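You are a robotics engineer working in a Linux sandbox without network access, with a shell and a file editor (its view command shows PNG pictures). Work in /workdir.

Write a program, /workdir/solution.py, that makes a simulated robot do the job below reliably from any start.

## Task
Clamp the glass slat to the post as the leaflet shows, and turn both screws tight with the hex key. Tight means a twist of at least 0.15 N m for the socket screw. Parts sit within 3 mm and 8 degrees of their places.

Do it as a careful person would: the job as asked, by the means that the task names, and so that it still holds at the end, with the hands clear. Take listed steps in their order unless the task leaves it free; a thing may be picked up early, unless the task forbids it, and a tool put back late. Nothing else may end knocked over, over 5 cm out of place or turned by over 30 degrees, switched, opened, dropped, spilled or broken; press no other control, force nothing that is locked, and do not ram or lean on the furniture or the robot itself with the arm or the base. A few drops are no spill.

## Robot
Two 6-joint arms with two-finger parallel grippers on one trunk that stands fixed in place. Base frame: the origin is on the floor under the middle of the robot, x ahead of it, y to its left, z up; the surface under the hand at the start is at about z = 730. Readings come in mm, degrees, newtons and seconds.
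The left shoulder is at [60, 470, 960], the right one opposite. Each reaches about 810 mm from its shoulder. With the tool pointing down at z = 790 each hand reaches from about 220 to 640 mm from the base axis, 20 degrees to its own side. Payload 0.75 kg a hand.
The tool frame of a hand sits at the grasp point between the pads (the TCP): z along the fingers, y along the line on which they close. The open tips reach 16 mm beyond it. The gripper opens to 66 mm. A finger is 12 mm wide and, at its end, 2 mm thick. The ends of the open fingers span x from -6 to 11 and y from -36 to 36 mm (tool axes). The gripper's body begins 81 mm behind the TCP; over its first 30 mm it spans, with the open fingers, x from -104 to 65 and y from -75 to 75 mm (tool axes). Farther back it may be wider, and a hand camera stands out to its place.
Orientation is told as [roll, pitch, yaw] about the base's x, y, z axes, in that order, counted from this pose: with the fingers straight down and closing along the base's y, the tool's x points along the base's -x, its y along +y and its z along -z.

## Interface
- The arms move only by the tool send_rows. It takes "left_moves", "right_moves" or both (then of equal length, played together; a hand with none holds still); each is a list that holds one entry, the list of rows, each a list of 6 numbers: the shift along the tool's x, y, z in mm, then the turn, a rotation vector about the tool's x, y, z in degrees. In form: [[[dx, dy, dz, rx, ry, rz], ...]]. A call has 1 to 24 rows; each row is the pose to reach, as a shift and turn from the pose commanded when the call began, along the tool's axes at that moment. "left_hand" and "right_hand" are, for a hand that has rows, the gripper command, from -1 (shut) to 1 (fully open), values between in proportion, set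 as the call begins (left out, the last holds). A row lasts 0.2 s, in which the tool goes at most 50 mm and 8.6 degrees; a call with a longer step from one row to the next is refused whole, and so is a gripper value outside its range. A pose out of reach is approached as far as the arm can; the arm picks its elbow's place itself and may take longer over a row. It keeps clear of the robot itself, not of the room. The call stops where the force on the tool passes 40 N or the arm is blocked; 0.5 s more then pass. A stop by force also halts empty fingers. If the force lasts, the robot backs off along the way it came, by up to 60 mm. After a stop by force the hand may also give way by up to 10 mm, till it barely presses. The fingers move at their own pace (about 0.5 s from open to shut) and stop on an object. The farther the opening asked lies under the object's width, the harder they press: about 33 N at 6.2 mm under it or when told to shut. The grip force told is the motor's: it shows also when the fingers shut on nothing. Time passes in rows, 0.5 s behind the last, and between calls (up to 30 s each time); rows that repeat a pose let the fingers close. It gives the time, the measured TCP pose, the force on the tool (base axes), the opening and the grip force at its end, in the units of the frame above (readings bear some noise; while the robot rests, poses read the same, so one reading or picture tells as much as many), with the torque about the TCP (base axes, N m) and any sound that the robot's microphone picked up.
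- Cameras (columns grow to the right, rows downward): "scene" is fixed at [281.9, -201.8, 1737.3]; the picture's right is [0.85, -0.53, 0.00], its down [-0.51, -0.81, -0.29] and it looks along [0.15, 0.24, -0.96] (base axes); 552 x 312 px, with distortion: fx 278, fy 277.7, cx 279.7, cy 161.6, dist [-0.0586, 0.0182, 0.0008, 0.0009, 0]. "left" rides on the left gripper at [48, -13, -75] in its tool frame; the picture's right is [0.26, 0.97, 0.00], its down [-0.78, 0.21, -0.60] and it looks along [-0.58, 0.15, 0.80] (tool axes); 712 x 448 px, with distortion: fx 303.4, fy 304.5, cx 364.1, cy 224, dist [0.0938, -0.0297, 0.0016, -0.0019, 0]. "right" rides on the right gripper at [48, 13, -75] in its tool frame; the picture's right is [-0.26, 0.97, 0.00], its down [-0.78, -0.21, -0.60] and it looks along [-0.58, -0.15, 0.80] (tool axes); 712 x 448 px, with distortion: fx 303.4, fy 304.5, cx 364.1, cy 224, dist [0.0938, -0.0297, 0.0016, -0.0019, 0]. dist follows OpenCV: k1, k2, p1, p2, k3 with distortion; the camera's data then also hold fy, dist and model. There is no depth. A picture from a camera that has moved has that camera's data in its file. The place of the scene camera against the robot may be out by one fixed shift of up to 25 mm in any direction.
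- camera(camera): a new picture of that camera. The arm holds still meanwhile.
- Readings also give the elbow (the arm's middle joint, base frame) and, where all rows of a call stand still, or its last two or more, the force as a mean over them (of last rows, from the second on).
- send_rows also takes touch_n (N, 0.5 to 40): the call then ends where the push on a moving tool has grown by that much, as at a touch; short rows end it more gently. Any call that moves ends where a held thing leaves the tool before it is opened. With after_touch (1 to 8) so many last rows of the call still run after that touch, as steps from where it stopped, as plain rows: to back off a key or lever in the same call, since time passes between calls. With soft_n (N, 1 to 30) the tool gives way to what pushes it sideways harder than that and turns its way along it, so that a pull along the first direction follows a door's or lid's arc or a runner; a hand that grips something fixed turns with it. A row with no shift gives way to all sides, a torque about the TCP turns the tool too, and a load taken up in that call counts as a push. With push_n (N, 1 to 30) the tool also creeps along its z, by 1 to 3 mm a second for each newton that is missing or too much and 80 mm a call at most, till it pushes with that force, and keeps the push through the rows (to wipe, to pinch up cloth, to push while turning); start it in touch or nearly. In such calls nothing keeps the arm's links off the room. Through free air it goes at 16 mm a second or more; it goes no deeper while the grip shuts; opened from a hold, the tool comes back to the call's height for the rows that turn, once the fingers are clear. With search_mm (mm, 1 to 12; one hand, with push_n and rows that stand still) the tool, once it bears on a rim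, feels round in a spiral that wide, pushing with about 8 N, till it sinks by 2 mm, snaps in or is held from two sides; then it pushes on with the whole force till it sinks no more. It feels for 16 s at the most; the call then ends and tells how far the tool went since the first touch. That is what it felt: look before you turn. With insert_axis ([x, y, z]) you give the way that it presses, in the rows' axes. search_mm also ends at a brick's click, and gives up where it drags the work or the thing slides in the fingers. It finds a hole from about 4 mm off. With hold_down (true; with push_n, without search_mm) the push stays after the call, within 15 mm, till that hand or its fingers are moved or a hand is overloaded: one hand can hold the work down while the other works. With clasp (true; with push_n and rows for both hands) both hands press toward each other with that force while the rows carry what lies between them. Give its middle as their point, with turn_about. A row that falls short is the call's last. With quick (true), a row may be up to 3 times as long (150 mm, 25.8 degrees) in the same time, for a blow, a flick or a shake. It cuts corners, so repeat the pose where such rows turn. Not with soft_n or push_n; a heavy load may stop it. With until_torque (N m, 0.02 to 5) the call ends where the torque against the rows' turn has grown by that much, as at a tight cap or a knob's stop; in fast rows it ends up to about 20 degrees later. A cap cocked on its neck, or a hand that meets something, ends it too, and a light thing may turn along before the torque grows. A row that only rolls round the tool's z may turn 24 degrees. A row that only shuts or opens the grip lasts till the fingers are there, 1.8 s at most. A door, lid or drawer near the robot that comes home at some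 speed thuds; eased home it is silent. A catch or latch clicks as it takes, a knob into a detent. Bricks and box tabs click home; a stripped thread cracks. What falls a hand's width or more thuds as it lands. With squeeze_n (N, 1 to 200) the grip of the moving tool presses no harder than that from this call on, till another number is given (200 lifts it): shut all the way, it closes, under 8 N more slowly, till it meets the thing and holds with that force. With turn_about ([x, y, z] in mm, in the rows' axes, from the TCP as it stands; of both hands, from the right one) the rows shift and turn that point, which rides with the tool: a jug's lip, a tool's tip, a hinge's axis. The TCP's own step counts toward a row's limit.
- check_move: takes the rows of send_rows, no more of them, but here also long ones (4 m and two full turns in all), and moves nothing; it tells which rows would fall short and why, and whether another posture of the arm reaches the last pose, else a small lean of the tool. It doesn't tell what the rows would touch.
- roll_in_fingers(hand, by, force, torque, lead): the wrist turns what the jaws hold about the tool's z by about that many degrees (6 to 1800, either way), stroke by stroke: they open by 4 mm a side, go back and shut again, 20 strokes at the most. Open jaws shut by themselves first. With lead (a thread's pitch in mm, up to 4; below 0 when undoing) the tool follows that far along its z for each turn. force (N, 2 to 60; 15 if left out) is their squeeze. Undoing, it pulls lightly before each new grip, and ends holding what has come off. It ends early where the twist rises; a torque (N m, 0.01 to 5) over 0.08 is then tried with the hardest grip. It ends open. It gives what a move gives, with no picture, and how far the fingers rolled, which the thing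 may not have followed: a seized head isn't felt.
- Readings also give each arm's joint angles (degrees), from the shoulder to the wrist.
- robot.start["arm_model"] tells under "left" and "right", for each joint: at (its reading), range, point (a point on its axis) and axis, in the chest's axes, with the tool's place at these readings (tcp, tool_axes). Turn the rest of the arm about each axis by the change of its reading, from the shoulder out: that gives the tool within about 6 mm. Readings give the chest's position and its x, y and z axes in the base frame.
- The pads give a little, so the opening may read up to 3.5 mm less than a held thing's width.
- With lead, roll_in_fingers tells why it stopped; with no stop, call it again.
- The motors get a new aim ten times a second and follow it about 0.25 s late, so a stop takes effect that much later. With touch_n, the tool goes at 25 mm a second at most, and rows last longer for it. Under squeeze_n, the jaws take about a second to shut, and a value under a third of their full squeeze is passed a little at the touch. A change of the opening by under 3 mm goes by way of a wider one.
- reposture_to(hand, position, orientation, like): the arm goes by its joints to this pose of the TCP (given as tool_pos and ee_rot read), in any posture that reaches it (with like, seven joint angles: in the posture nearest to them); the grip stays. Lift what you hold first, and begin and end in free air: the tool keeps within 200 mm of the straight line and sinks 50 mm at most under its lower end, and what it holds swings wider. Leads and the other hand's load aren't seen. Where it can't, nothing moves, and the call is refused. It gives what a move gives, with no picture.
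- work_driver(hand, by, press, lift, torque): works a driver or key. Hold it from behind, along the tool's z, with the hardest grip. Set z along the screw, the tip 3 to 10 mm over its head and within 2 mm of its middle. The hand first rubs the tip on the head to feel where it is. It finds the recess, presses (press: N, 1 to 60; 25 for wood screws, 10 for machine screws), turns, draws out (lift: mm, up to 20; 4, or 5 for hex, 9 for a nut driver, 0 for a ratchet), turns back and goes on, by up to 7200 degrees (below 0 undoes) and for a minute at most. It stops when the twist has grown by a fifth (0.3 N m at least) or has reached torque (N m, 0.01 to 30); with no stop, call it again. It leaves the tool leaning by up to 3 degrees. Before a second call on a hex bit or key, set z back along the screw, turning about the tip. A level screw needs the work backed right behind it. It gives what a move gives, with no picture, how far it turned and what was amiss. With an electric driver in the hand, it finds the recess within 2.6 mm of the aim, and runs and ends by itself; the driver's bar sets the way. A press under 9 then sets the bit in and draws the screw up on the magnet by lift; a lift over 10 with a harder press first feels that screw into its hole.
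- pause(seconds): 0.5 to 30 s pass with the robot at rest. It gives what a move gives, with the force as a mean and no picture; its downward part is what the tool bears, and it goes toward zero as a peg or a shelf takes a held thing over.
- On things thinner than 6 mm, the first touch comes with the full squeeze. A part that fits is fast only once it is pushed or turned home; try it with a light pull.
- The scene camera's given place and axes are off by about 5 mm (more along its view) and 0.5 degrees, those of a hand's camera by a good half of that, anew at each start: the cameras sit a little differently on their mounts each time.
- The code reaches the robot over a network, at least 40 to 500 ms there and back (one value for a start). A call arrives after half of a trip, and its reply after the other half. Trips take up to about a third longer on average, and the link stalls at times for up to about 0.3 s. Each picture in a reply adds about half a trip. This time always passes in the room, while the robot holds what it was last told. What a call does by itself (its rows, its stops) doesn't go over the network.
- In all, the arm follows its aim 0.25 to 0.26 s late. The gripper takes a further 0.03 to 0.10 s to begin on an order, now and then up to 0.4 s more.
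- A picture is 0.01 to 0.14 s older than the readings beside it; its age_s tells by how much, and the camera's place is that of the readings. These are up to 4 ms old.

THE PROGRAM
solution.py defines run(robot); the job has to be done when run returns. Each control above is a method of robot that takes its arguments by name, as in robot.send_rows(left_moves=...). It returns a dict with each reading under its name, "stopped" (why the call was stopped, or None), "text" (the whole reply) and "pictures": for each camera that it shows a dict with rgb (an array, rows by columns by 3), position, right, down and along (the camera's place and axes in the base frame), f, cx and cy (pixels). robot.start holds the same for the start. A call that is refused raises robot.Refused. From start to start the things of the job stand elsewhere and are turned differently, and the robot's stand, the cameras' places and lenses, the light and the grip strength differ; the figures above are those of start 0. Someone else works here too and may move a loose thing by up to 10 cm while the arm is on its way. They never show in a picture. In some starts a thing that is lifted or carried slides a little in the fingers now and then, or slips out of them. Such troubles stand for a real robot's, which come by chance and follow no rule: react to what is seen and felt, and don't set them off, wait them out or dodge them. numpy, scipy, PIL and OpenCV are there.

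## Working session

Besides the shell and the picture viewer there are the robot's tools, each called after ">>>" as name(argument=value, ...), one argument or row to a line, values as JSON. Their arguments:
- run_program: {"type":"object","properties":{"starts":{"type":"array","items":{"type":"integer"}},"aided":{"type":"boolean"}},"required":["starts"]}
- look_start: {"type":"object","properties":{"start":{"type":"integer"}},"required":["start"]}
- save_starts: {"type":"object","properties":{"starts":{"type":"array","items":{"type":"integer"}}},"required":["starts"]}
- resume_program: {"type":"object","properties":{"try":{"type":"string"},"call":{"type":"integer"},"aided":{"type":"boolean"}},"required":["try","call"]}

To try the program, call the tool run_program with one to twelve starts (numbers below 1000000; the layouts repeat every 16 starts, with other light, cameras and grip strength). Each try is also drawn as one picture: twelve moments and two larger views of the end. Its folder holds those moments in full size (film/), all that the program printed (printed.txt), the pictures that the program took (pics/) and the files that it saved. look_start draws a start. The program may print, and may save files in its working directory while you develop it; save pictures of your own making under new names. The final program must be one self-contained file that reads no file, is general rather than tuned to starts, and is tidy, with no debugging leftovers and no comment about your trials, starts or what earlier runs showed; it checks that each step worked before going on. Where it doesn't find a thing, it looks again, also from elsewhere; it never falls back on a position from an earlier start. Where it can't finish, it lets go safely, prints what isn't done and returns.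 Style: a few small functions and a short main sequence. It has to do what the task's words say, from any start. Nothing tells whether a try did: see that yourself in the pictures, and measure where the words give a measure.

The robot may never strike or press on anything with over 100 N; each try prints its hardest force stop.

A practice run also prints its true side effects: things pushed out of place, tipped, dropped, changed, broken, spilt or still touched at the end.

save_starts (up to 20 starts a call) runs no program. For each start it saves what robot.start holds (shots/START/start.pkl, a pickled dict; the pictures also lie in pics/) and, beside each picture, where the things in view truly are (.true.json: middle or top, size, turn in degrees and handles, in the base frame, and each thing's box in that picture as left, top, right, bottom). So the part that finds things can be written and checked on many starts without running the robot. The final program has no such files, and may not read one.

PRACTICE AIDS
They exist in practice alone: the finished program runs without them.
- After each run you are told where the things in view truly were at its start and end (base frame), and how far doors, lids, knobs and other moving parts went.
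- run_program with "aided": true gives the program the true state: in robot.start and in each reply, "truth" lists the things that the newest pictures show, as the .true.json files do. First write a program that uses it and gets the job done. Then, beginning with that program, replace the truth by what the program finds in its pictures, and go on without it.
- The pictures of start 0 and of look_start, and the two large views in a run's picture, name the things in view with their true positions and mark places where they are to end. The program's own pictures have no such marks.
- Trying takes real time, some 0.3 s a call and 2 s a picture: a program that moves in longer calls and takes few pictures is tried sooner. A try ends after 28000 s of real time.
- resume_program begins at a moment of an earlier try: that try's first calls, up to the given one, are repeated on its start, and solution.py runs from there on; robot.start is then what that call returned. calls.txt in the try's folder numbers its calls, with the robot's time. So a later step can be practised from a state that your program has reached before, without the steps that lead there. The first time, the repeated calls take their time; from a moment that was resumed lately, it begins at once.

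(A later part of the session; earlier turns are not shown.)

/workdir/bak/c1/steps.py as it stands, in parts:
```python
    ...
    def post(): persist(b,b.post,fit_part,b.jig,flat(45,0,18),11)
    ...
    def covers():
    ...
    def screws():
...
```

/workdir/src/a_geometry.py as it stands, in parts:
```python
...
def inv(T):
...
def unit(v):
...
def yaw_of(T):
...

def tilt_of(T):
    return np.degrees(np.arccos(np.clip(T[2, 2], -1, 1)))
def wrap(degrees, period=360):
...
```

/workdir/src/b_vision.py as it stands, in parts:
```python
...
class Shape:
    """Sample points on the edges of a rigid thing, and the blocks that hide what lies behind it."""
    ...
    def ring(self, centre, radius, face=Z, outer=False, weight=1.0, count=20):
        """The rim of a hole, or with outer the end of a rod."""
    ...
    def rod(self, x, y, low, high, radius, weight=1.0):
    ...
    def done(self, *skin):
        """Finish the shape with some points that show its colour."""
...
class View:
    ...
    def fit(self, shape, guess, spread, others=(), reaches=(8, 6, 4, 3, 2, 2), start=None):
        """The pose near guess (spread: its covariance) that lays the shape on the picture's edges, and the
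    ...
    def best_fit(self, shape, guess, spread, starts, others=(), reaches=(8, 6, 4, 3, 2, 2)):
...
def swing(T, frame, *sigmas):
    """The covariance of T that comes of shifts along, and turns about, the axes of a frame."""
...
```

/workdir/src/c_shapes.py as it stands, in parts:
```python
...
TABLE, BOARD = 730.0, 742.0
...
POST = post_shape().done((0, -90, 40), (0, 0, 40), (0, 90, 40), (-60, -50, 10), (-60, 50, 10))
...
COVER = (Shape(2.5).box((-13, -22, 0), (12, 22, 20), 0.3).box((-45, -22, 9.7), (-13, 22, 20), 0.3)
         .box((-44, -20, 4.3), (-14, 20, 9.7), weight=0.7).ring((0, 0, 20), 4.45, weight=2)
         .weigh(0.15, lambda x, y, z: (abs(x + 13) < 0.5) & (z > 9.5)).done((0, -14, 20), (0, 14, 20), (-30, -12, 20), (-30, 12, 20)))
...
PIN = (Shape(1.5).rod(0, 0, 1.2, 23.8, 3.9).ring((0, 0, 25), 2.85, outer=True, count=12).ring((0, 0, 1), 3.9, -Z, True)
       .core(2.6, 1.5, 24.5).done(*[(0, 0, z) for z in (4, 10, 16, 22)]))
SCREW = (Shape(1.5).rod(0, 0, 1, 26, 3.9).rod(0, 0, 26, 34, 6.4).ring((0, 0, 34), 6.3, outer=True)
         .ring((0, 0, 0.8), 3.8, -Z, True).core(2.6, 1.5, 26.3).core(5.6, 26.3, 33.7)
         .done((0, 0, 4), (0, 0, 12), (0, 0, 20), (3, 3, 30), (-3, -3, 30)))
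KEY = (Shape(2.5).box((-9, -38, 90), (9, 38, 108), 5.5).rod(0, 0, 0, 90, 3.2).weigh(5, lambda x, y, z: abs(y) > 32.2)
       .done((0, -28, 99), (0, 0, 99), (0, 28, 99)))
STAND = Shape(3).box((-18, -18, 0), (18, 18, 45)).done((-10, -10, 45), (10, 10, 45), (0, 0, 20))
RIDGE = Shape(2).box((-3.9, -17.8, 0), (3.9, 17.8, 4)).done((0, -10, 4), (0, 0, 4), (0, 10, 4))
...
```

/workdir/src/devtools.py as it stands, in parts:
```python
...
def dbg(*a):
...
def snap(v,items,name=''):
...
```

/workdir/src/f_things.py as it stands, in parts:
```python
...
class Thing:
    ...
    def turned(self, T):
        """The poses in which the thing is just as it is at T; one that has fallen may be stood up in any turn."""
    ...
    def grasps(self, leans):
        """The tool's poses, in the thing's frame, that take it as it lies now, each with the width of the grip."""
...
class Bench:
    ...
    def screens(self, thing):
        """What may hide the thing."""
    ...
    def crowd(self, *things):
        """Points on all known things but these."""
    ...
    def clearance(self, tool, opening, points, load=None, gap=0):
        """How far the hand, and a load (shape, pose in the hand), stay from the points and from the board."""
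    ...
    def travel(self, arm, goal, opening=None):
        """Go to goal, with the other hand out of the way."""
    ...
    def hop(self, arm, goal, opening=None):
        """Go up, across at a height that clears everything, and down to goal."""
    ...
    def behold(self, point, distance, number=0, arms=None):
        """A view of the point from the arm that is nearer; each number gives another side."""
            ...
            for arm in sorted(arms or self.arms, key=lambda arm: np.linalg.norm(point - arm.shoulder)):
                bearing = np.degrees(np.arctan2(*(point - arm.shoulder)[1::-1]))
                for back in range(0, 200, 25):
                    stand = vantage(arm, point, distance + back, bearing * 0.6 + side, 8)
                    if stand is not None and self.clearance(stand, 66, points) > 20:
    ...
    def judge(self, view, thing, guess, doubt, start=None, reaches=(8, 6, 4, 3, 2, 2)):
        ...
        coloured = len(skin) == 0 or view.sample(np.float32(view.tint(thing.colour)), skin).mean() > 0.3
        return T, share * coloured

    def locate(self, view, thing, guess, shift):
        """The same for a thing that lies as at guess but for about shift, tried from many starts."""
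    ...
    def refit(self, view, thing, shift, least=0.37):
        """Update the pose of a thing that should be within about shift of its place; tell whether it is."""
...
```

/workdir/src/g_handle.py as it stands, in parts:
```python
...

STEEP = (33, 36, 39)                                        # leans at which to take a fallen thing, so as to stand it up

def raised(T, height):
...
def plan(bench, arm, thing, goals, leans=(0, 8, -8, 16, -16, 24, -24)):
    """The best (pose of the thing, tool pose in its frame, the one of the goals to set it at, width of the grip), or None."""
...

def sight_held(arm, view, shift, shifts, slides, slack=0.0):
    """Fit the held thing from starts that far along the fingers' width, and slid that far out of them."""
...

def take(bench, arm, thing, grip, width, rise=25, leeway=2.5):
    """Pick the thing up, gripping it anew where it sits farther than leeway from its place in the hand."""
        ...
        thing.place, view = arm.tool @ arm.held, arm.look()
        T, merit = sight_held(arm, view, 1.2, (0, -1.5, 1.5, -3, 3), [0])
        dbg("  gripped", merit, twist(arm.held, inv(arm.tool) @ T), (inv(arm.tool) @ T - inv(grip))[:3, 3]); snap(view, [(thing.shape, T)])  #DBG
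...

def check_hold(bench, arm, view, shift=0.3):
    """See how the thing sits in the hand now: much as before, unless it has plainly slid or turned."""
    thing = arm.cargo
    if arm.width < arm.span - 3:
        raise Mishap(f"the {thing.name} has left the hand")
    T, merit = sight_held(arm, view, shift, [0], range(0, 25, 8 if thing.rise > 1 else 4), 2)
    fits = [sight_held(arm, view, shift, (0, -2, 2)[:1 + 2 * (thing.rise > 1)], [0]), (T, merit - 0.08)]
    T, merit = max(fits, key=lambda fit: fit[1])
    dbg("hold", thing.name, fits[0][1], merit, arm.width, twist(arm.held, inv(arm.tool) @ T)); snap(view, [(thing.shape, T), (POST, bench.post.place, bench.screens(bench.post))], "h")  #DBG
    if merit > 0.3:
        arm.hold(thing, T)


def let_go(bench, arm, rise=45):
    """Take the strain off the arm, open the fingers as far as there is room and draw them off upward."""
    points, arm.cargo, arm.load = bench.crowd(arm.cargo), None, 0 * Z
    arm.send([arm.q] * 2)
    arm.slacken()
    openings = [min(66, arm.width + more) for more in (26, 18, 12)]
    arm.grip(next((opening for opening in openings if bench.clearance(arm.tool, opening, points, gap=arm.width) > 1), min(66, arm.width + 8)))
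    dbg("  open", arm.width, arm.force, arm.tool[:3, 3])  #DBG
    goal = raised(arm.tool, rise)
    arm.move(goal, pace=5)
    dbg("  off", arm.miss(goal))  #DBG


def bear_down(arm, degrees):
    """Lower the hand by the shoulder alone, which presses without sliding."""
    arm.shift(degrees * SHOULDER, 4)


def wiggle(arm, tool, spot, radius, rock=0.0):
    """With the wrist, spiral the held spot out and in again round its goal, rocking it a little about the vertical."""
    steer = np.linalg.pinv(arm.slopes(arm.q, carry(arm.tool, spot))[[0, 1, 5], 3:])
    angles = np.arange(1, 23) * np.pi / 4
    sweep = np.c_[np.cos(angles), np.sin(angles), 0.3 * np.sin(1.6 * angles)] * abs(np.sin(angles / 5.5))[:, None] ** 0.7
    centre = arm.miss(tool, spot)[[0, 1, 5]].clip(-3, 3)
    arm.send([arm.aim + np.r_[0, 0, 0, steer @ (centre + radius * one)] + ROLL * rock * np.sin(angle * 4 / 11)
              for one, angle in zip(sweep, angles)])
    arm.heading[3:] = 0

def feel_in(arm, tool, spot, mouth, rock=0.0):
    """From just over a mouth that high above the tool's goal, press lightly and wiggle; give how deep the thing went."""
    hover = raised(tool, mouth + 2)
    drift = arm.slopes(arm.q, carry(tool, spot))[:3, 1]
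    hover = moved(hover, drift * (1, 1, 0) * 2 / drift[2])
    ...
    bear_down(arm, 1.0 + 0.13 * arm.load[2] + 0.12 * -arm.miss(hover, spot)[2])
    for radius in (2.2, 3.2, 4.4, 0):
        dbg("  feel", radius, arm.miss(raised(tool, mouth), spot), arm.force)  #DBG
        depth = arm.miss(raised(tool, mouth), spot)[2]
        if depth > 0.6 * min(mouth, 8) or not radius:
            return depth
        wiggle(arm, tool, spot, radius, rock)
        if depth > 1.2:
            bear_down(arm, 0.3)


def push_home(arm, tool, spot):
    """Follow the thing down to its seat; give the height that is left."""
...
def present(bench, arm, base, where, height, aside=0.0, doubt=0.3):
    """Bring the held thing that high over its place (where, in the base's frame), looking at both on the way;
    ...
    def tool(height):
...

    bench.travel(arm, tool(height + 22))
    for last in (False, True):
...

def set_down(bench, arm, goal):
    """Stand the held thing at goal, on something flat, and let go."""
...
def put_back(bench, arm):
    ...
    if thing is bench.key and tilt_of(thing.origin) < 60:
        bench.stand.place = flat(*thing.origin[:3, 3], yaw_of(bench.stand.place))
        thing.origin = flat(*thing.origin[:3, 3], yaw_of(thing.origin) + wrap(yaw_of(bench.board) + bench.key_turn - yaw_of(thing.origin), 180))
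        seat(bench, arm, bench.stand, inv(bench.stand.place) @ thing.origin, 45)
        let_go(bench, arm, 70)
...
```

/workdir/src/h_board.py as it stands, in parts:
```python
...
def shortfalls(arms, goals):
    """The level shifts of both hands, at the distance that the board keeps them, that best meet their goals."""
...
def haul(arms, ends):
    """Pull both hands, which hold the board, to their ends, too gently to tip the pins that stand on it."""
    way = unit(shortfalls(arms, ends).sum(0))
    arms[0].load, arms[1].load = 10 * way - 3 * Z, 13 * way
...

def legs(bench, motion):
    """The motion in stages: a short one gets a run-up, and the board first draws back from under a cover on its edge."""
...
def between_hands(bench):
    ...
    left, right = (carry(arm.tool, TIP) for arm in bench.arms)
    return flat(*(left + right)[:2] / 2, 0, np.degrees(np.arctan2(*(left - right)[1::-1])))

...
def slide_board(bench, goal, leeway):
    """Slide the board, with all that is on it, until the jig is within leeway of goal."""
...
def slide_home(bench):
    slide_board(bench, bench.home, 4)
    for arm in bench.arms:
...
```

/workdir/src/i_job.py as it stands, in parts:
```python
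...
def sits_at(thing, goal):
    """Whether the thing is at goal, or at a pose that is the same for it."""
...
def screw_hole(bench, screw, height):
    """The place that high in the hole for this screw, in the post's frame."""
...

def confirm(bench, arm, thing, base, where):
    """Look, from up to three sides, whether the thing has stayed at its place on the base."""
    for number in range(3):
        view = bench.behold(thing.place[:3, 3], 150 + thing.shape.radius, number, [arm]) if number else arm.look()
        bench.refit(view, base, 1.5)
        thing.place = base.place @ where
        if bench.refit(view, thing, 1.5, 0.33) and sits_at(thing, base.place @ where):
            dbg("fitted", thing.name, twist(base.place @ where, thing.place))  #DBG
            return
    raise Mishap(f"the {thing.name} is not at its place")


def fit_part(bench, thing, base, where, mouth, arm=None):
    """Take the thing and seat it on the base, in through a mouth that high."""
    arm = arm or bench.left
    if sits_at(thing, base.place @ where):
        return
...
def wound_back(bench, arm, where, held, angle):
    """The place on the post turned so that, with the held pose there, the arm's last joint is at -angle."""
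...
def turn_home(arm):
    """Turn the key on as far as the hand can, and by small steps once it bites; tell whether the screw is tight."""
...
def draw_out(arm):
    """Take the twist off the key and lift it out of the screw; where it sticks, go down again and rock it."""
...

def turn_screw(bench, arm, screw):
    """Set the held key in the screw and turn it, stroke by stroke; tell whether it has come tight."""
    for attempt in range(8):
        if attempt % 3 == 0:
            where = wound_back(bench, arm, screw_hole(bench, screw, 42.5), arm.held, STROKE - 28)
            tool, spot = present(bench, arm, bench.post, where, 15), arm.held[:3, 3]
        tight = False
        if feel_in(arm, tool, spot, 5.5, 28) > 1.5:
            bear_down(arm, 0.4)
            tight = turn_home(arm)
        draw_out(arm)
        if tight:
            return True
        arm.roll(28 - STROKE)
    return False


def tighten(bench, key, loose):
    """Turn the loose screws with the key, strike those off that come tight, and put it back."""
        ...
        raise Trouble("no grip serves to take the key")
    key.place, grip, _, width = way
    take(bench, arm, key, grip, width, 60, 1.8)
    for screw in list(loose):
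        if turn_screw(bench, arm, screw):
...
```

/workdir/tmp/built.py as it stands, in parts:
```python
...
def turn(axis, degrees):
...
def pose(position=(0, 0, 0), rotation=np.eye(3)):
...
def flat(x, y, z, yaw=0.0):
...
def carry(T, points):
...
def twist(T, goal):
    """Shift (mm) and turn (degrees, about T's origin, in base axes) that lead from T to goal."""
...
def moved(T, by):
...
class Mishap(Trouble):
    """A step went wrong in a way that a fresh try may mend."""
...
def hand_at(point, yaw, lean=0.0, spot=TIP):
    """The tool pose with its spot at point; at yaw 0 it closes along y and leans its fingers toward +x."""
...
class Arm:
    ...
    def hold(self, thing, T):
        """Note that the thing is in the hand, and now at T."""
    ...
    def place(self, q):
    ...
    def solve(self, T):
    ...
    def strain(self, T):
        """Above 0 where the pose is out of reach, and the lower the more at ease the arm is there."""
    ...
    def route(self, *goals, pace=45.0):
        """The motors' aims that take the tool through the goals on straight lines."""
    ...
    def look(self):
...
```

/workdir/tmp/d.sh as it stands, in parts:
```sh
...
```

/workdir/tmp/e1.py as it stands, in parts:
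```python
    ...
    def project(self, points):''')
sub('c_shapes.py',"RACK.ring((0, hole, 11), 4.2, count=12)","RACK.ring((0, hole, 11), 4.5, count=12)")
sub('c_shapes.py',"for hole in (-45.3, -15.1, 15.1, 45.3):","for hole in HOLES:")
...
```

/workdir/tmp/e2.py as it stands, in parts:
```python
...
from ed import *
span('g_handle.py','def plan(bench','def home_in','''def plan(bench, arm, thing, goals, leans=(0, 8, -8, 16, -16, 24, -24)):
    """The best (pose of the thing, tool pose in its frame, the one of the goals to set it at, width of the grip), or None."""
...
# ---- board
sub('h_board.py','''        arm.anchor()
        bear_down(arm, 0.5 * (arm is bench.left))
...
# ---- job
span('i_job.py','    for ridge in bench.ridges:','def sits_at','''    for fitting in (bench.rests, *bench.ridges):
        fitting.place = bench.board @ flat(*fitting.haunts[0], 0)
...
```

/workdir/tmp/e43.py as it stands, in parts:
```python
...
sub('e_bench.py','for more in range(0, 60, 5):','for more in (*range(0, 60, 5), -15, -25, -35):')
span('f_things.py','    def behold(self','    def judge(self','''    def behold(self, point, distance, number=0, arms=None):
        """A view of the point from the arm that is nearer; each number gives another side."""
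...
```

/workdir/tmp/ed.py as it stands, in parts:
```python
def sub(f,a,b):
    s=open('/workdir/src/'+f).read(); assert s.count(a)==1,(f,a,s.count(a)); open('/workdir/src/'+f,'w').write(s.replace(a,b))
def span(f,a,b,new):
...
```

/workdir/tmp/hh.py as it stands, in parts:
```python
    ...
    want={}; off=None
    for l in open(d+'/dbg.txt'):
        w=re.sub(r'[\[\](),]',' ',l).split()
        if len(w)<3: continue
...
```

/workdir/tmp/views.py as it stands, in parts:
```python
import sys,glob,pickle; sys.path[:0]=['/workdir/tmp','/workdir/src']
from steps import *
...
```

```bash
cd /workdir; cat > tmp/e43b.py <<'EOF'
import sys; sys.path[:0]=['/workdir/tmp']
from ed import *
sub('c_shapes.py','.ring((0, 0, 0.8), 3.8, -Z, True)','.ring((0, 0, 0.8), 3.55, -Z, True)')
span('g_handle.py','def sight_held(','def take(','''def sight_held(bench, arm, view, shift, shifts, slides=(0,), slack=0.0, pitches=(0,)):
    """Fit the held thing from starts that far along the fingers' width, slid that far out of them, and pitched so."""
    thing, across = arm.cargo, arm.tool[:3, 1]
    tips = flat(*carry(arm.tool, TIP), np.degrees(np.arctan2(-across[0], across[1])))
    free, fits, others = thing.rise > 1, [], bench.screens(thing) * (thing.period == 0)
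    pitching = max(0.7, 2 * slack / (1 + free), max(pitches) / 2) * thing.rocks
    doubt = shift, 0.3, max(thing.rise, slack), 0.4 * min(1, thing.rocks), pitching, 0.6
    for slid in slides:
        guess = raised(thing.place, -slid)
        starts = [tips @ pose((x, 0, z), turn(Y, pitch)) @ inv(tips) @ guess for x in shifts
                  for z in (0, -3.5, 3.5)[:1 + 2 * free] for pitch in ((0, -6, 6) if thing.shape is COVER else pitches)]
        fits.append(view.best_fit(thing.shape, guess, swing(guess, tips, *doubt), starts, others, (12, 8, 6, 4, 3, 2, 2)[not free:]))
    return max(fits, key=lambda fit: fit[1])


''')
sub('g_handle.py','sight_held(arm, view, 1.2, (0, -1.5, 1.5, -3, 3), [0])','sight_held(bench, arm, view, 1.2, (0, -1.5, 1.5, -3, 3))')
EOF
python3 tmp/e43b.py
cat > tmp/hv4.py <<'EOF'
import sys,glob,pickle,re; sys.path[:0]=['/workdir/tmp','/workdir/src']
from views import *
for d in sorted(glob.glob('/workdir/runs/042_*')):
    s=int(d.split('start')[1])
    if not glob.glob(d+'/state_*covers.pkl'): continue
    want={}; off=None; first=int(glob.glob(d+'/state_*covers.pkl')[0].split('_')[-2]); scr=False
    for l in open(d+'/dbg.txt'):
        w=re.sub(r'[\[\](),]',' ',l).split()
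        if len(w)<3 or not w[0].isdigit() or int(w[0])<first: continue
        if w[1]=='reach': scr=w[2]=='screw'
        if w[1]=='gripped' and scr: off=np.array(w[-3:],float); want[int(w[0])]=('g',off)
        if w[1]=='hold' and w[2]=='screw': want[int(w[0])]=('h',off)
    out=[]
    for n,b,a,v,tr in views(42,s,'042_start%d/state_*covers'%s,set(want)):
        kind,off=want[n]; th=b.screws[0]; b.screws[1].place=None; th.place=pose(); grip=th.grasps([0])[0][0]; a.cargo=th
        th.place=a.tool@moved(inv(grip),off*(0,0,1)); th.place=flat(*th.place[:3,3]) if 0 else th.place
        x=lambda T:(inv(a.tool)@T@pose((0,0,30)))[0,3]-TIP[0]
        if kind=='g':
            b.refit(v,b.rack,2); T,m=sight_held(b,a,v,1.2,(0,-1.5,1.5,-3,3)); out.append(f'|| G{n} old {off[0]:.1f} new {x(T):.1f} ({m:.2f})')
        else:
            T,m=sight_held(b,a,v,1.2,(0,-1.5,1.5)); T2,m2=sight_held(b,a,v,1.2,(0,-1.5,1.5),pitches=(0,-8,8,-16,16)); out.append(f'h {x(T):.1f} ({m:.2f}) p{twist(inv(a.tool)@th.place,inv(a.tool)@T2)[4]:.0f} ({m2:.2f}) t{min([t for t in tr if "screw" in t["name"]],key=lambda t:np.linalg.norm(t["centre"]-th.middle))["tilt"]}')
        a.cargo=None
    print(s,*out)
EOF
python3 tmp/hv4.py
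```

```text
32 || G513 old -1.9 new -1.7 (0.60) h -1.9 (0.43) p-2 (0.61) t1 h -1.7 (0.34) p-2 (0.48) t2 || G577 old -1.3 new -1.2 (0.66) h -1.3 (0.40) p-4 (0.59) t4 h -1.2 (0.31) p-4 (0.44) t1
34 || G915 old -1.9 new -1.6 (0.64) h -1.7 (0.61) p-2 (0.68) t2 h -1.8 (0.54) p7 (0.54) t2 || G984 old -0.6 new -0.4 (0.52) h -1.0 (0.63) p-2 (0.79) t1 h -1.0 (0.58) p-2 (0.75) t1
35 || G819 old 3.8 new 0.7 (0.19) || G825 old -1.3 new -1.2 (0.46) h -1.4 (0.68) p0 (0.71) t1 h -1.5 (0.42) p-4 (0.48) t0 || G888 old 0.0 new 0.0 (0.54) h -0.3 (0.41) p-1 (0.47) t3 h -0.0 (0.48) p1 (0.48) t3
36 || G476 old 0.2 new 0.1 (0.64) h 0.0 (0.69) p-1 (0.69) t1 h 0.0 (0.67) p-0 (0.67) t1 || G542 old 1.7 new 1.3 (0.56) h 1.3 (0.74) p2 (0.71) t3 h 1.3 (0.43) p2 (0.48) t3
37 || G497 old 0.0 new -0.1 (0.65) h -0.2 (0.57) p-2 (0.62) t2 h -0.2 (0.52) p-3 (0.58) t3 || G558 old 0.1 new 0.0 (0.69) h 0.0 (0.70) p-0 (0.70) t0 h -0.0 (0.63) p-0 (0.65) t0
38 || G597 old -0.3 new -0.5 (0.51) h -0.7 (0.59) p-0 (0.65) t1 h -0.6 (0.45) p7 (0.46) t2 || G664 old -0.8 new -1.1 (0.39) h 1.0 (0.55) p7 (0.73) t7 h -0.9 (0.50) p8 (0.69) t8
39 || G556 old 0.4 new 0.5 (0.62) || G579 old -1.4 new -1.0 (0.78) h -0.1 (0.63) p-1 (0.66) t0 h -0.0 (0.70) p-1 (0.71) t2 || G654 old 0.3 new 0.4 (0.65) h 0.3 (0.69) p0 (0.69) t1 h 0.0 (0.74) p-0 (0.74) t1
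40 || G443 old -0.8 new -0.8 (0.48) h -1.2 (0.68) p-2 (0.68) t2 h -0.8 (0.41) p-4 (0.48) t1 || G509 old 0.6 new 0.6 (0.73) h 0.6 (0.71) p2 (0.70) t1 h 0.5 (0.55) p1 (0.54) t0
42 || G484 old -0.5 new -0.3 (0.69) h -0.7 (0.80) p-1 (0.81) t1 h -0.6 (0.62) p-1 (0.63) t1 || G540 old -1.9 new -1.9 (0.46) h 1.4 (0.39) p-11 (0.57) t6 h 1.5 (0.54) p2 (0.57) t6
43 || G530 old -0.4 new -0.4 (0.47) h -0.7 (0.29) p-10 (0.65) t14 h 0.9 (0.30) p-16 (0.50) t13 || G597 old -0.0 new -0.1 (0.36) h -0.1 (0.27) p-15 (0.60) t17 h -0.2 (0.31) p-9 (0.56) t17 h -0.8 (0.32) p-12 (0.61) t15 h -0.9 (0.34) p-14 (0.59) t15
45 || G747 old 1.1 new 1.0 (0.55) h 1.0 (0.75) p-0 (0.75) t0 h 0.9 (0.50) p-0 (0.50) t0 || G812 old -0.7 new -0.7 (0.46) h 0.7 (0.32) p-10 (0.58) t19 h -0.8 (0.26) p-8 (0.46) t19
```

```bash
cd /workdir; W=170 tmp/d.sh 42 35 325 357; python3 tmp/tr.py 42 35 325 357 pin; W=170 tmp/d.sh 42 45 272 309;  python3 tmp/tr.py 42 45 272 309 pin
```

```text
[325] refit pin 0.75 [-0.97 -4.2 0. -0.02]
[327] refit pin 0.58 [0.04 0.36 0. 0.39]
[330] reach pin [-0.79 0.26 0.07 0.07 0.09 -0.04]
[332] width 7.4 8
[333] gripped 0.52 [-0.42 0.14 -0. -0.03 0.02 0.02] [2.09 0.14 0.58]
[334] lift [-1.65 1.68 0.42 0.23 0.22 -0.13]
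[337] hold pin 0.55 0.56 7.4 [0.58 0.19 -0.29 0.01 2.47 0.]
[337] refit post 0.57 [-0.26 0.87 -0.09 0.47]
[339] hold pin 0.66 0.66 7.4 [0.04 0.09 -0.01 0.04 0.17 0.01]
[339] refit post 0.54 [-0.04 -0.1 -0.09 -0.1]
[343] hover [0.22 -0.87 0.12 0.11 -0.22 -0.34]
[344] feel 2.2 [1.34 -0.99 3.09 0.02 -0.63 -0.13] [-0.6 -0.2 4.2]
[346] feel 3.2 [0.54 -1.06 3. 0.03 -0.43 -0.12] [-0.2 0.1 8.2]
[348] feel 4.4 [0.01 0.35 4.55 0.43 -0.43 -0.2] [-0.8 -0.6 8.2]
[350] home [-2.77 0.22 -1.74 0.16 0.68 -0.25] [4.2 -1.2 11.2]
[352] home [-1.17 0.43 -1.85 0.15 0.27 0.13] [3.7 -0.5 11.2]
[354] open 33.0 [-0.2 -0.2 2.6] [495.31 415.83 789.94]
[355] off [-2. 1.23 -1.82 0.28 0.12 -0.15]
[356] refit post 0.59 [-0.34 0.44 -0.09 0.38]
[356] refit pin 0.4 [-0.38 -0.75 -0. -0.08]
[356] fitted pin [-0.38 -0.75 -0. 0. -0. -0.08]
[356] MARK pins
325 pin 487,287,775 y79 t0 | pin 237,132,754 y118 t0 | jig 505,349,759 y-92 t0
331 pin 237,131,755 y120 t1
333 pin 237,130,755 y120 t1
334 pin 239,129,779 y120 t0
335 pin 239,129,818 y121 t0
336 pin 493,408,818 y120 t0
338 pin 486,412,796 y121 t2
339 pin 486,412,795 y121 t2
340 pin 489,413,786 y121 t2
341 pin 492,411,787 y121 t3
342 pin 490,410,788 y120 t2
343 pin 489,412,787 y121 t2
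344 pin 488,413,783 y121 t2
345 pin 488,413,782 y122 t1
347 pin 488,411,782 y122 t4
348 pin 488,411,782 y122 t5
349 pin 490,411,782 y122 t9
350 pin 491,411,782 y122 t12
351 pin 490,411,782 y122 t12
352 pin 486,287,775 y79 t0 | pin 489,411,782 y122 t12
354 pin 496,411,777 y112 t49
[272] open 30.7 [-0.6 0.3 0.6] [354.08 57.5 768.01]
[273] off [0.45 -0.8 -2.08 -0.5 0.12 0.05]
[275] refit pin 0.79 [-1.55 0.76 -0.01 -0.02]
[277] refit pin 0.77 [0.16 -0.21 -0. 0.15]
[279] refit pin 0.6 [-0.25 0.31 -0. 0.58]
[283] reach pin [-0.33 0.85 0.25 0.05 0.11 0.34]
[285] width 6.8 8
[286] gripped 0.66 [0.57 -0.28 -0.33 0.09 0.13 0.13] [0.55 -0.28 -0.79]
[287] lift [0.79 -0.3 -0.8 0.04 0.23 0.61]
[291] hold pin 0.63 0.63 6.8 [-0.14 0.25 -0.19 -0.03 -0.22 -0.06]
[291] refit post 0.71 [-0.67 -0.39 0.03 0.37]
[293] hold pin 0.73 0.73 6.8 [0. 0.13 -0.01 -0. -0.07 -0.01]
[293] refit post 0.71 [-0.38 1.35 0.1 -0.07]
[296] hover [-0.36 0.58 -1.18 0.01 0.38 -0.01]
[297] feel 2.2 [0.01 0.82 0.52 -0.32 0.03 -0.05] [-2.7 0.7 5.7]
[298] feel 3.2 [0.37 1.02 4.08 -0.86 -0.38 -0.03] [-0.6 1.1 0.7]
[300] feel 4.4 [0.41 -1.29 1.71 -1.8 -0.19 -0.07] [-1.4 0.5 6.3]
[302] feel 0 [-0.33 -1.97 4.64 -1.14 -0.09 -0.22] [1.1 -1.6 4.6]
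[304] home [-1.59 -1.25 -2.46 -0.68 0.39 0.38] [-0.8 -1.7 11.]
[306] open 32.7 [-0.4 1.1 -0.3] [473.51 283.63 788.83]
[307] off [0.23 -1.29 0.06 0.1 -0.11 -0.27]
[308] refit post 0.69 [0.33 -1.99 -0.03 -0.15]
[308] refit pin 0.38 [-1.04 -0.85 -0. -0.09]
[308] fitted pin [-1.04 -0.85 -0. 0. -0. -0.09]
[308] MARK pin1
272 pin 361,88,754 y-169 t0 | pin 368,57,746 y-93 t90 | jig 504,354,759 y-91 t0
284 pin 368,56,746 y-96 t91
287 pin 367,56,772 y-96 t91
288 pin 368,54,857 y-96 t91
289 pin 452,227,849 y75 t142
290 pin 483,298,812 y59 t179
292 pin 490,289,794 y59 t179
293 pin 491,287,793 y59 t179
294 pin 485,294,784 y59 t179
295 pin 486,295,783 y59 t179
296 pin 487,293,786 y59 t179
297 pin 486,293,782 y59 t179
298 pin 485,293,779 y58 t178
299 pin 486,295,782 y58 t174
301 pin 486,296,783 y51 t173
303 pin 487,296,782 y51 t174
304 pin 487,295,782 y50 t175
306 pin 486,284,774 y1 t90
```

```bash
cd /workdir; cat > tmp/feel.py <<'EOF'
import sys,glob,re
kind=sys.argv[2]
for d in sorted(glob.glob('/workdir/runs/%s_start*'%sys.argv[1])):
    cur=None; out=[]
    for l in open(d+'/dbg.txt'):
        w=re.sub(r'[\[\](),]',' ',l).split()
        if len(w)<3: continue
        if w[1]=='hold': cur=w[2]
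        if cur!=kind: continue
        if w[1]=='hover': out.append('|')
        if w[1]=='feel': out.append('%.1f/%.0f'%(float(w[5]),float(w[-1])))
        if w[1]=='home': out.append('=%.1f/%.0f'%(-float(w[4]),float(w[-1])))
        if w[1]=='thread': out.append('t%.1f/%.0f'%(float(w[4]),float(w[-1])))
        if w[1]=='fitted': out.append('OK')
    print(d[-2:],*out)
EOF
python3 tmp/feel.py '04[012]' pin
```

```text
t1 | 1.1/8 5.8/3 =0.0/4 OK | -0.1/8 2.5/2 3.5/2 5.8/3 =-0.8/10 OK
12 | -1.5/13 4.7/4 =1.1/17 =1.0/8 OK | 3.2/4 5.6/4 =1.2/12 =1.0/14 OK
15 | 2.1/2 3.8/2 5.5/3 =-1.2/12 OK | 1.0/6 5.7/2 =-1.7/13 OK
t2
t3 | 2.0/7 5.9/4 =-1.4/7 OK | 3.4/6 4.1/8 5.6/8 =-2.3/3 OK
t4 | 3.3/4 5.7/8 =-0.1/14 OK | -0.7/6 4.4/2 6.2/11 =0.9/16 OK
t6 | 1.5/8 6.7/4 =-0.8/10 OK | 2.0/5 4.2/2 6.5/1 =-1.7/8 OK
t9 | 2.9/2 6.3/2 =-0.5/9 OK | 4.4/4 6.4/4 =-1.1/11 OK
17 | 3.7/3 6.3/2 =0.1/5 OK | 0.9/2 2.5/2 4.1/3 6.2/3 =-1.1/10 OK
18 | 4.1/3 6.6/6 =-1.1/8 OK | -0.6/6 2.5/0 2.8/3 4.3/3 =-1.7/7 OK
20
28 | -0.9/10 5.1/3 =-0.5/11 OK | 3.1/4 5.5/4 =0.6/12 OK
32 | 4.7/3 =-0.8/15 OK | 3.4/3 5.2/3 =-0.5/6 OK
33
34 | 2.7/3 6.1/3 =-0.3/10 OK | 4.9/2 =-1.4/11 OK
35 | 2.1/9 6.6/2 =-0.9/8 OK | 3.1/4 3.0/8 4.5/8 =1.7/11 =1.9/11 OK
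36 | -1.3/10 4.9/1 =-1.6/10 OK | 4.9/5 =0.6/12 OK
37 | 2.9/2 5.4/2 =-0.2/12 OK | 4.0/3 7.0/4 =-0.8/13 OK
38 | 0.8/1 2.3/1 3.4/2 4.8/3 =-1.6/10 OK | 3.5/1 4.9/2 =-1.8/4 OK
39 | 1.3/5 5.5/2 =-0.1/12 OK | 3.3/4 5.8/3 =0.1/13 OK
40 | -0.2/8 -0.1/7 3.4/2 4.7/2 =0.5/10 OK | -0.6/6 -0.8/7 2.1/1 4.0/3 =0.8/16 =0.8/13 OK
42 | 3.8/2 6.9/3 =-1.6/12 OK | 3.9/2 5.4/2 =-0.2/11 OK
43 | 2.6/3 6.7/3 =-1.3/10 OK | 5.1/3 =-0.2/11 OK
45 | 0.5/6 4.1/1 1.7/6 4.6/5 =2.5/11 OK | 0.5/7 4.1/2 5.7/3 =-1.2/7 OK
```

```bash
cd /workdir; cat > tmp/e43c.py <<'EOF'
import sys; sys.path[:0]=['/workdir/tmp']
from ed import *
sub('c_shapes.py','STAND = Shape(3)','SHAFT = Shape(2).rod(0, 0, 0, 82, 3.2).done((0, 0, 40))\nSTAND = Shape(3)')
sub('f_things.py','        return T, share * coloured\n','        return T, share * (1 if coloured else 0.65)\n')
span('g_handle.py','def check_hold(','def let_go(','''def check_hold(bench, arm, view, shift=0.3):
    """See how the thing sits in the hand now: much as before, unless it has plainly slid or turned."""
    thing = arm.cargo
    if arm.width < arm.span - 3:
        raise Mishap(f"the {thing.name} has left the hand")
    thin, slender = thing.rise > 1, thing.period == 0
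    fits = [(sight_held(bench, arm, view, shift, (0, -2, 2)[:1 + 2 * thin]), 0),
            (sight_held(bench, arm, view, shift, [0], range(0, 25, 8 if thin else 4), 2), 0.14 if slender else 0.08)]
    if slender:
        fits.append((sight_held(bench, arm, view, max(shift, 0.8), [0], pitches=(0, -8, 8, -16, 16)), 0.06))
    (T, merit), _ = max(fits, key=lambda fit: fit[0][1] - fit[1])
    dbg("hold", thing.name, fits[0][0][1], merit, arm.width, twist(arm.held, inv(arm.tool) @ T)); snap(view, [(thing.shape, T), (POST, bench.post.place, bench.screens(bench.post))][:1 + (bench.post.place is not None)], "h")  #DBG
    if merit > 0.35:
        arm.hold(thing, T)


def sight_shaft(bench, arm):
    """The key's handle hides its shaft from the hand's camera: show it to the other hand's, from three sides."""
    key, watcher, error = arm.cargo, arm.other, np.zeros(6)
    show = hand_at(bench.stand.place[:3, 3] + (0, 110, 200), 0)
    bench.travel(arm, show @ flat(0, 0, 0, SIDES[0] - arm.solve(show)[5]))
    check_hold(bench, arm, arm.look(), 1.5)
    lens = watcher.mount[:3, 3] + 330 * unit(np.array([-1, 0.26 * watcher.sign, 1]))
    bench.hop(watcher, hand_at(key.middle, bearing(watcher.shoulder, key.middle), 28, lens), 66)
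    for side in SIDES:
        if side != SIDES[0]:
            arm.roll(side)
        view = watcher.look()
        frame = flat(*carry(key.place, 85 * Z), bearing(view.camera[:3, 3], key.middle))
        starts = [frame @ pose((0, y, 0), turn(X, tilt)) @ inv(frame) @ key.place for y in range(-9, 10, 3) for tilt in range(-12, 13, 2)]
        T, merit = view.best_fit(SHAFT, key.place, swing(key.place, frame, 0.01, 8, 0.01, 8, 0.01, 0.01), starts, (), (3, 2, 2))
        dbg("  shaft", merit, twist(inv(frame) @ key.place, inv(frame) @ T)[[1, 3]]); snap(view, [(SHAFT, T), (SHAFT, key.place)], "s")  #DBG
        if merit < 0.5:
            return
        error += twist(arm.held, inv(arm.tool) @ T) * 2 / 3             # what is amiss with the watcher cancels out
    arm.hold(key, arm.tool @ moved(arm.held, error))
    dbg("sighted", error, arm.held[:3, 3], 180 - tilt_of(arm.held))  #DBG


''')
sub('a_geometry.py','def tilt_of(T):','''def bearing(start, end):
    return np.degrees(np.arctan2(end[1] - start[1], end[0] - start[0]))


def tilt_of(T):''')
sub('f_things.py','''                bearing = np.degrees(np.arctan2(*(point - arm.shoulder)[1::-1]))
''','')
sub('f_things.py','bearing * 0.6 + side','bearing(arm.shoulder, point) * 0.6 + side')
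sub('h_board.py','np.degrees(np.arctan2(*(left - right)[1::-1]))','bearing(right, left)')
sub('g_handle.py','STEEP = (33, 36, 39) ','SIDES = (116, -4, -124)                                     # of the last joint, a third of a turn apart\nSTEEP = (33, 36, 39) ')
span('g_handle.py','    arm.send([arm.aim + np.r_[0, 0, 0, steer @','    arm.heading[3:] = 0','''    sweep = radius * sweep + np.outer(rock * np.sin(angles * 4 / 11), Z)
    arm.send([arm.aim + np.r_[0, 0, 0, steer @ (centre + one)] for one in sweep])
''')
span('g_handle.py','    for radius in (2.2, 3.2, 4.4, 0):','def push_home','''    for radius in (2.2, 3.2, 4.4, 0):
        if 1.2 < arm.miss(rim, spot)[2] < enough:
            bear_down(arm, 0.35)
        dbg("  feel", radius, arm.miss(rim, spot), arm.force)  #DBG
        if arm.miss(rim, spot)[2] > enough or not radius:
            return arm.miss(rim, spot)[2]
        wiggle(arm, tool, spot, radius, rock)


''')
sub('g_handle.py','    hover = raised(tool, mouth + 2)\n','    rim, hover, enough = raised(tool, mouth), raised(tool, mouth + 2), 0.6 * min(mouth, 8)\n')
span('g_handle.py','    bench.travel(arm, tool(height + 22))','def set_down(','''    hidden = arm.cargo.shape is KEY and tilt_of(arm.held) > 160
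    if hidden:
        sight_shaft(bench, arm)
    bench.travel(arm, tool(height + 22))
    for last in (False, True):
        view = arm.look()
        if not hidden:
            check_hold(bench, arm, view, doubt)
        bench.refit(view, base, 1 if last else 2)
        if not last:
            arm.move(tool(height), pace=6)
    return base.place @ where @ inv(arm.held)


def seat(bench, arm, base, where, mouth):
    """Bring the held thing to its place on the base, in through a mouth that high."""
    thing = arm.cargo
    for attempt in range(4):
        tool = present(bench, arm, base, where, *((24, -5) if thing.shape is COVER else (mouth + 10, 0)), 1.5 if attempt else 0.3)
        spot, leeway = arm.held[:3, 3], {PIN: 1.4, COVER: 2.2}.get(thing.shape, 3.2) + 0.4 * attempt
        if thing.shape is COVER:                            # down beside the post's tube first
            arm.move(moved(tool, base.place[:3, :3] @ (-5, 0, 10)), pace=4)
        depth = feel_in(arm, tool, spot, mouth)
        if depth > min(3.5, mouth / 2) and push_home(arm, tool, spot) < leeway:
            return
        if thing.period == 0 and depth <= 3.5:
            arm.hold(thing, raised(thing.place, depth))
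        arm.move(raised(arm.tool, mouth + 10 + arm.miss(tool)[2]), pace=4)
    raise Mishap(f"the {thing.name} does not go in")


''')
span('g_handle.py','        bench.stand.place = flat(*thing.origin','        seat(bench, arm, bench.stand','''        yaw = yaw_of(thing.origin) + wrap(yaw_of(bench.board) + bench.key_turn - yaw_of(thing.origin), 180)
        thing.origin = flat(*bench.stand.place[:3, 3], yaw)
''')
span('h_board.py','    way = unit(shortfalls(arms, ends).sum(0))','def legs(','''    way, apart = unit(shortfalls(arms, ends).sum(0)), unit((ends[0] - ends[1])[:3, 3] * (1, 1, 0))
    arms[0].load, arms[1].load = 10 * way - 3 * Z, 13 * way
    for stretch in (30, 60, *[105] * 9):
        misses, pulls = shortfalls(arms, ends), [arm.load @ apart for arm in arms]
        rest, most = misses.mean(0) @ way, 0.42 * arms[1].squeeze
        if rest < 2 or any(arm.width < arm.span - 3 for arm in arms):
            return
        for arm in arms:                                    # the right hand pulls by friction alone
            arm.load = arm.load + arm.sign * (pulls[1] - np.clip(0.55 * sum(pulls), -most, most)) * apart
        dbg("slide", *misses, [arm.load for arm in arms], [arm.width for arm in arms], [arm.force for arm in arms], most)  #DBG
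        share = min(stretch, rest - 20) / rest if rest > 40 else 1
        goals = [moved(end, share * miss - arm.miss(end)[:3] * (1, 1, 0)) for arm, end, miss in zip(arms, ends, misses)]
        try:
            drive({arm: arm.route(goal, pace=5) for arm, goal in zip(arms, goals)}, pace=6)
        except Mishap:
            continue
        for arm, miss, press in zip(arms, shortfalls(arms, goals), (5, 2)):
            arm.load = arm.load + 0.6 * miss + 0.6 * (arm.force[2] - press) * Z


''')
sub('h_board.py','slide_board(bench, bench.home, 4)','slide_board(bench, bench.home, 3.5)')
span('i_job.py','def confirm(','def fit_part(','''def confirm(bench, arm, thing, base, where):
    """Look, from up to three sides, whether the thing has stayed at its place on the base."""
    merits = []
    for number in range(3):
        view = number and bench.behold(thing.place[:3, 3], 150 + thing.shape.radius, number, [arm]) or arm.look()
        bench.refit(view, base, 1.5)
        thing.place, merit = bench.locate(view, thing, base.place @ where, 1.5)
        dbg("refit", thing.name, merit, twist(base.place @ where, thing.place)); snap(view, [(thing.shape, thing.place, bench.screens(thing))], "c")  #DBG
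        merits.append(merit * sits_at(thing, base.place @ where))
        if merits[-1] > (0.4 if thing.shape is SCREW else 0.55) or sum(merits) > 1.3:
            dbg("fitted", thing.name, twist(base.place @ where, thing.place))  #DBG
            return
    raise Mishap(f"the {thing.name} is not at its place")


''')
span('i_job.py','def turn_screw(','def tighten(','''def turn_screw(bench, arm, screw):
    """Set the held key in the screw and turn it, stroke by stroke; tell whether it has come tight."""
    for _ in range(7):
        where = wound_back(bench, arm, screw_hole(bench, screw, 42.5), arm.held, -SIDES[-1])
        tool, spot, tight = present(bench, arm, bench.post, where, 15), arm.held[:3, 3], False
        if feel_in(arm, tool, spot, 5.5, 28) > 1.5:
            if tilt_of(arm.held) < 178.5:                   # right the hand over the screw; the key swivels in the fingers
                upright = hand_at(carry(arm.tool, TIP) - Z, yaw_of(arm.tool) + 180)
                arm.send(arm.route(upright, pace=2) * 2)
            bear_down(arm, 0.5)
            tight = turn_home(arm)
        draw_out(arm)
        if tight:
            return True
    return False


''')
sub('i_job.py','''    key.place, grip, _, width = way
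''','''    key.place, grip, _, width = way
    bench.refit(bench.behold(bench.stand.middle, 190, 1, [arm]), bench.stand, 3)
''')
EOF
python3 tmp/e43c.py; grep -n "bearing" src/*.py | head -20; cat > tmp/d38.py <<'EOF'
import sys; sys.path[:0]=['/workdir/tmp','/workdir/src']
from views import *
b,f=bench_of('042_start38/state_*cover1')
c=b.covers[1]; print(c.place[:3,3],b.jig.place[:3,3],b.covers[0].place[:3,3])
c.place=flat(356,315,BOARD,60)@c.rest
pts=b.crowd(c); goal=b.post.place@flat(-33,62,20); arm=b.left
for T in (c.place,goal):
  for grip,w in c.grasps((0,8,-8,16,-16,24,-24)):
    print((round(arm.strain(T@grip)),round(b.clearance(T@grip,min(66,w+6),pts,gap=w)),round(arm.solve(T@grip)[5])),end=' ')
  print()
EOF
python3 tmp/d38.py; tmp/d.sh 42 38 442 490 | cut -c1-150
```

```text
src/a_geometry.py:45:def bearing(start, end):
src/f_things.py:178:                    stand = vantage(arm, point, distance + back, bearing(arm.shoulder, point) * 0.6 + side, 8)
src/g_handle.py:137:    bench.hop(watcher, hand_at(key.middle, bearing(watcher.shoulder, key.middle), 28, lens), 66)
src/g_handle.py:142:        frame = flat(*carry(key.place, 85 * Z), bearing(view.camera[:3, 3], key.middle))
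src/h_board.py:72:    return flat(*(left + right)[:2] / 2, 0, bearing(right, left))
[301.1  750.16 743.44] [503.21 363.57 742.15] [513.62 301.68 778.78]
(-33, 31, -104) (-40, 33, -118) (-32, 29, -87) (-49, 35, -130) (-35, 27, -70) (-42, 30, -139) (-43, 23, -57) (-33, 31, 75) (-32, 29, 92) (-40, 33, 61) (-35, 21, 109) (-49, 29, 49) (-43, 12, 123) (-43, 16, 40) (3, 32, 164) (10, 22, 168) (-11, 40, 156) (15, 12, 170) (10, 41, 134) (17, 3, 172) (30, 42, 63) (-34, 40, -15) (-12, 42, -23) (-56, 35, -12) (9, 43, -43) (-76, 18, -10) (24, 36, -110) (-78, 3, -8) 
(-71, 3, -5) (-47, 3, -6) (-84, 4, -4) (-23, 2, -9) (-79, 6, -4) (2, 3, -15) (-52, 6, -4) (24, 3, 175) (25, 4, 176) (21, 3, 174) (26, 6, 176) (16, 3, 171) (27, 6, 176) (4, 4, 164) (-68, -3, -95) (-72, -3, -105) (-67, -3, -85) (-65, -3, -113) (-67, -3, -75) (-57, -3, -120) (-58, -3, -65) (-68, -3, 84) (-68, -3, 95) (-72, -3, 75) (-67, -3, 105) (-65, -3, 66) (-57, -3, 114) (-57, -3, 59) 
[442] refit post 0.75 [0.41 0.21 -0.02 0.09]
[442] refit cover 0.71 [-0.92 -0.1 -1.07 0.18]
[442] fitted cover [-0.92 -0.1 -1.07 0. 0. 0.18]
[442] MARK cover1
[444] refit cover 0.68 [-1.17 2.56 0.3 0.16]
[446] refit cover 0.63 [-0.09 -0.12 0.94 -0.04]
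[448] reach cover [-0.04 0.46 -0.25 0.18 -0.08 0.19]
[450] width 43.7 44
[451] gripped 0.57 [-0.72 0.12 0.84 0.01 -0.39 -0.18] [1.06 0.12 0.71]
[452] lift [-2.28 -2.05 -0.99 -0.2 0.23 -0.42]
[455] hold cover 0.72 0.72 43.7 [0.37 0.07 -0.46 -0.01 0.29 -0.14]
[458] home [-3.06 1.01 0.66 0.25 0.31 -0.46] [-5.2 4. 7.2]
[460] open 65.4 [0.7 0. 0.4] [352.33 314.93 765.27]
[461] off [-3.05 1.22 -0.66 0.16 0.27 -0.05]
[461] MISHAP no grip serves to fit the cover
[463] open 65.4 [2.1 -0.5 2.5] [354.21 314.06 809.95]
[464] off [-0.72 0.7 -1.22 0.19 0.24 -0.15]
[466] refit cover 0.63 [-0.13 -0.12 -0.44 0.13]
[468] refit cover 0.72 [0.31 0.21 -0.18 0.03]
[470] refit cover 0.72 [-0.03 -0.03 0.27 -0.3]
[471] reach cover [0.72 0.1 -1.07 0.31 -0.03 -0.14]
[473] width 43.7 44
[474] gripped 0.72 [0.23 0.18 -0.14 -0. 0.2 -0.2] [-1.29 0.18 -0.64]
[475] lift [-0.58 -0.38 -0.38 -0.12 -0.04 0.08]
[478] hold cover 0.73 0.73 43.7 [0.1 0.03 -0.11 0. 0.05 0.05]
[481] home [-0.94 0.06 0.77 0.12 0.08 -0.77] [-6.7 3.9 9.1]
[483] open 65.9 [1.6 -1. 0.2] [348.04 317.33 764.08]
[484] off [-2.44 0.81 -0.36 0.07 0.31 -0.26]
[484] MISHAP no grip serves to fit the cover
[486] open 65.9 [1.1 0.5 1.7] [349.7 316.63 809.16]
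[487] off [-0.31 0.39 -1.21 0.1 0.29 -0.16]
[489] refit cover 0.63 [0.12 -0.34 -0.19 0.13]
```

```bash
cd /workdir; python3 tmp/tr.py 42 38 444 470 cover | tail -4; cat > tmp/d38.py <<'EOF'
import sys; sys.path[:0]=['/workdir/tmp','/workdir/src']
from views import *
b,f=bench_of('042_start38/state_*cover1')
c=b.covers[1]; goal=b.post.place@flat(-33,62,20); arm=b.left
print(yaw_of(c.place))
for yaw in range(0,360,30):
    c.place=flat(356,315,BOARD,yaw)@c.rest
    way=plan(b,arm,c,[goal]); print(yaw,way and round(180-tilt_of(way[1])),end=' | ')
b,f=bench_of('042_start38/state_*covers'); c=b.covers[1]; print(c.place[:3,3],yaw_of(c.place)); arm=b.left
pts=b.crowd(c)
for T in (c.place,goal):
  for grip,w in c.grasps((0,8,-8,16,-16,24,-24))[:14]:
    print((round(arm.strain(T@grip)),round(b.clearance(T@grip,min(66,w+6),pts,gap=w)),round(arm.solve(T@grip)[5])),end=' ')
  print()
EOF
python3 tmp/d38.py
```

```text
454 cover 351,315,782 y60 t8
456 cover 354,316,754 y60 t8
457 cover 357,315,752 y60 t7
458 cover 358,314,751 y60 t7
-139.39306976998608
0 8 | 30 0 | 60 0 | 90 0 | 120 0 | 150 None | 180 8 | 210 0 | 240 0 | 270 0 | 300 8 | 330 8 | [339.22 322.04 742.93] 149.9272515816963
(28, 21, -177) (29, 10, -178) (27, 30, -177) (30, 0, -178) (24, 37, -175) (30, -9, -178) (22, 44, -168) (-50, 28, 3) (-28, 38, 3) (-72, 12, 2) (-5, 41, 5) (-83, -2, 2) (20, 44, 11) (-83, -16, 2) 
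(-71, 3, -5) (-47, 3, -6) (-84, 4, -4) (-23, 2, -9) (-79, 6, -4) (2, 3, -15) (-52, 6, -4) (24, 3, 175) (25, 4, 176) (21, 3, 174) (26, 6, 176) (16, 3, 171) (27, 6, 176) (4, 4, 164) 
```

```bash
cd /workdir; W=200 tmp/d.sh 42 45 586 601;  python3 tmp/tr.py 42 45 586 601 pad | cut -c1-200; W=200 tmp/d.sh 42 45 336 346
```

```text
[588] hold pad 0.84 0.84 38.8 [-0.2 0.08 -0.11 0.06 -0.37 -0.04]
[591] home [-1.47 -1.41 -1.22 -0.35 0.14 0.35] [6.5 4.3 13.5]
[593] home [-0.95 -1.31 -0.95 -0.35 0.04 0.25] [4.7 3.5 13.3]
[595] open 46.9 [1.5 0.1 0.3] [389.83 673.14 764.01]
[596] off [-1.52 -0.55 -0.54 0.07 -0.02 0.1]
[598] refit pad 0.91 [-0.2 -0.26 -1.31 0.23]
[598] CRASH steps.py 42, in go g_handle.py 262, in persist i_job.py 65, in fit_part g_handle.py 295, in relocate d_arm.Trouble: no grip serves to move the pad
[600] open 65.7 [-1.3 -0.2 1.] [371.73 653.09 843.62]
[601] off [-1.35 -0.31 -2.62 -0.18 0.15 0.17]
[601] MARK pad1
586 pad 312,673,753 y-91 t0 | pad 490,289,825 y-90 t4
587 pad 385,674,782 y-91 t4
588 pad 385,674,781 y-91 t4
589 pad 387,676,755 y-91 t3
590 pad 388,676,754 y-91 t4
591 pad 387,676,754 y-91 t3
592 pad 387,675,754 y-91 t3
594 pad 387,675,754 y-91 t2
595 pad 387,675,753 y-91 t0
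[336] refit post 0.7 [0.02 0.35 -0.06 0.3]
[336] refit pin 0.73 [-0.09 -0.66 0. -0.06]
[336] fitted pin [-0.09 -0.66 0. 0. 0. -0.06]
[336] MARK pins
[338] refit pad 0.88 [-1.7 1.77 0.02 0.32]
[340] refit pad 0.87 [0.12 0.29 0.57 0.02]
[344] reach pad [-0.37 -0.93 0.1 0.01 0.09 -0.2]
[346] width 38.8 40
```

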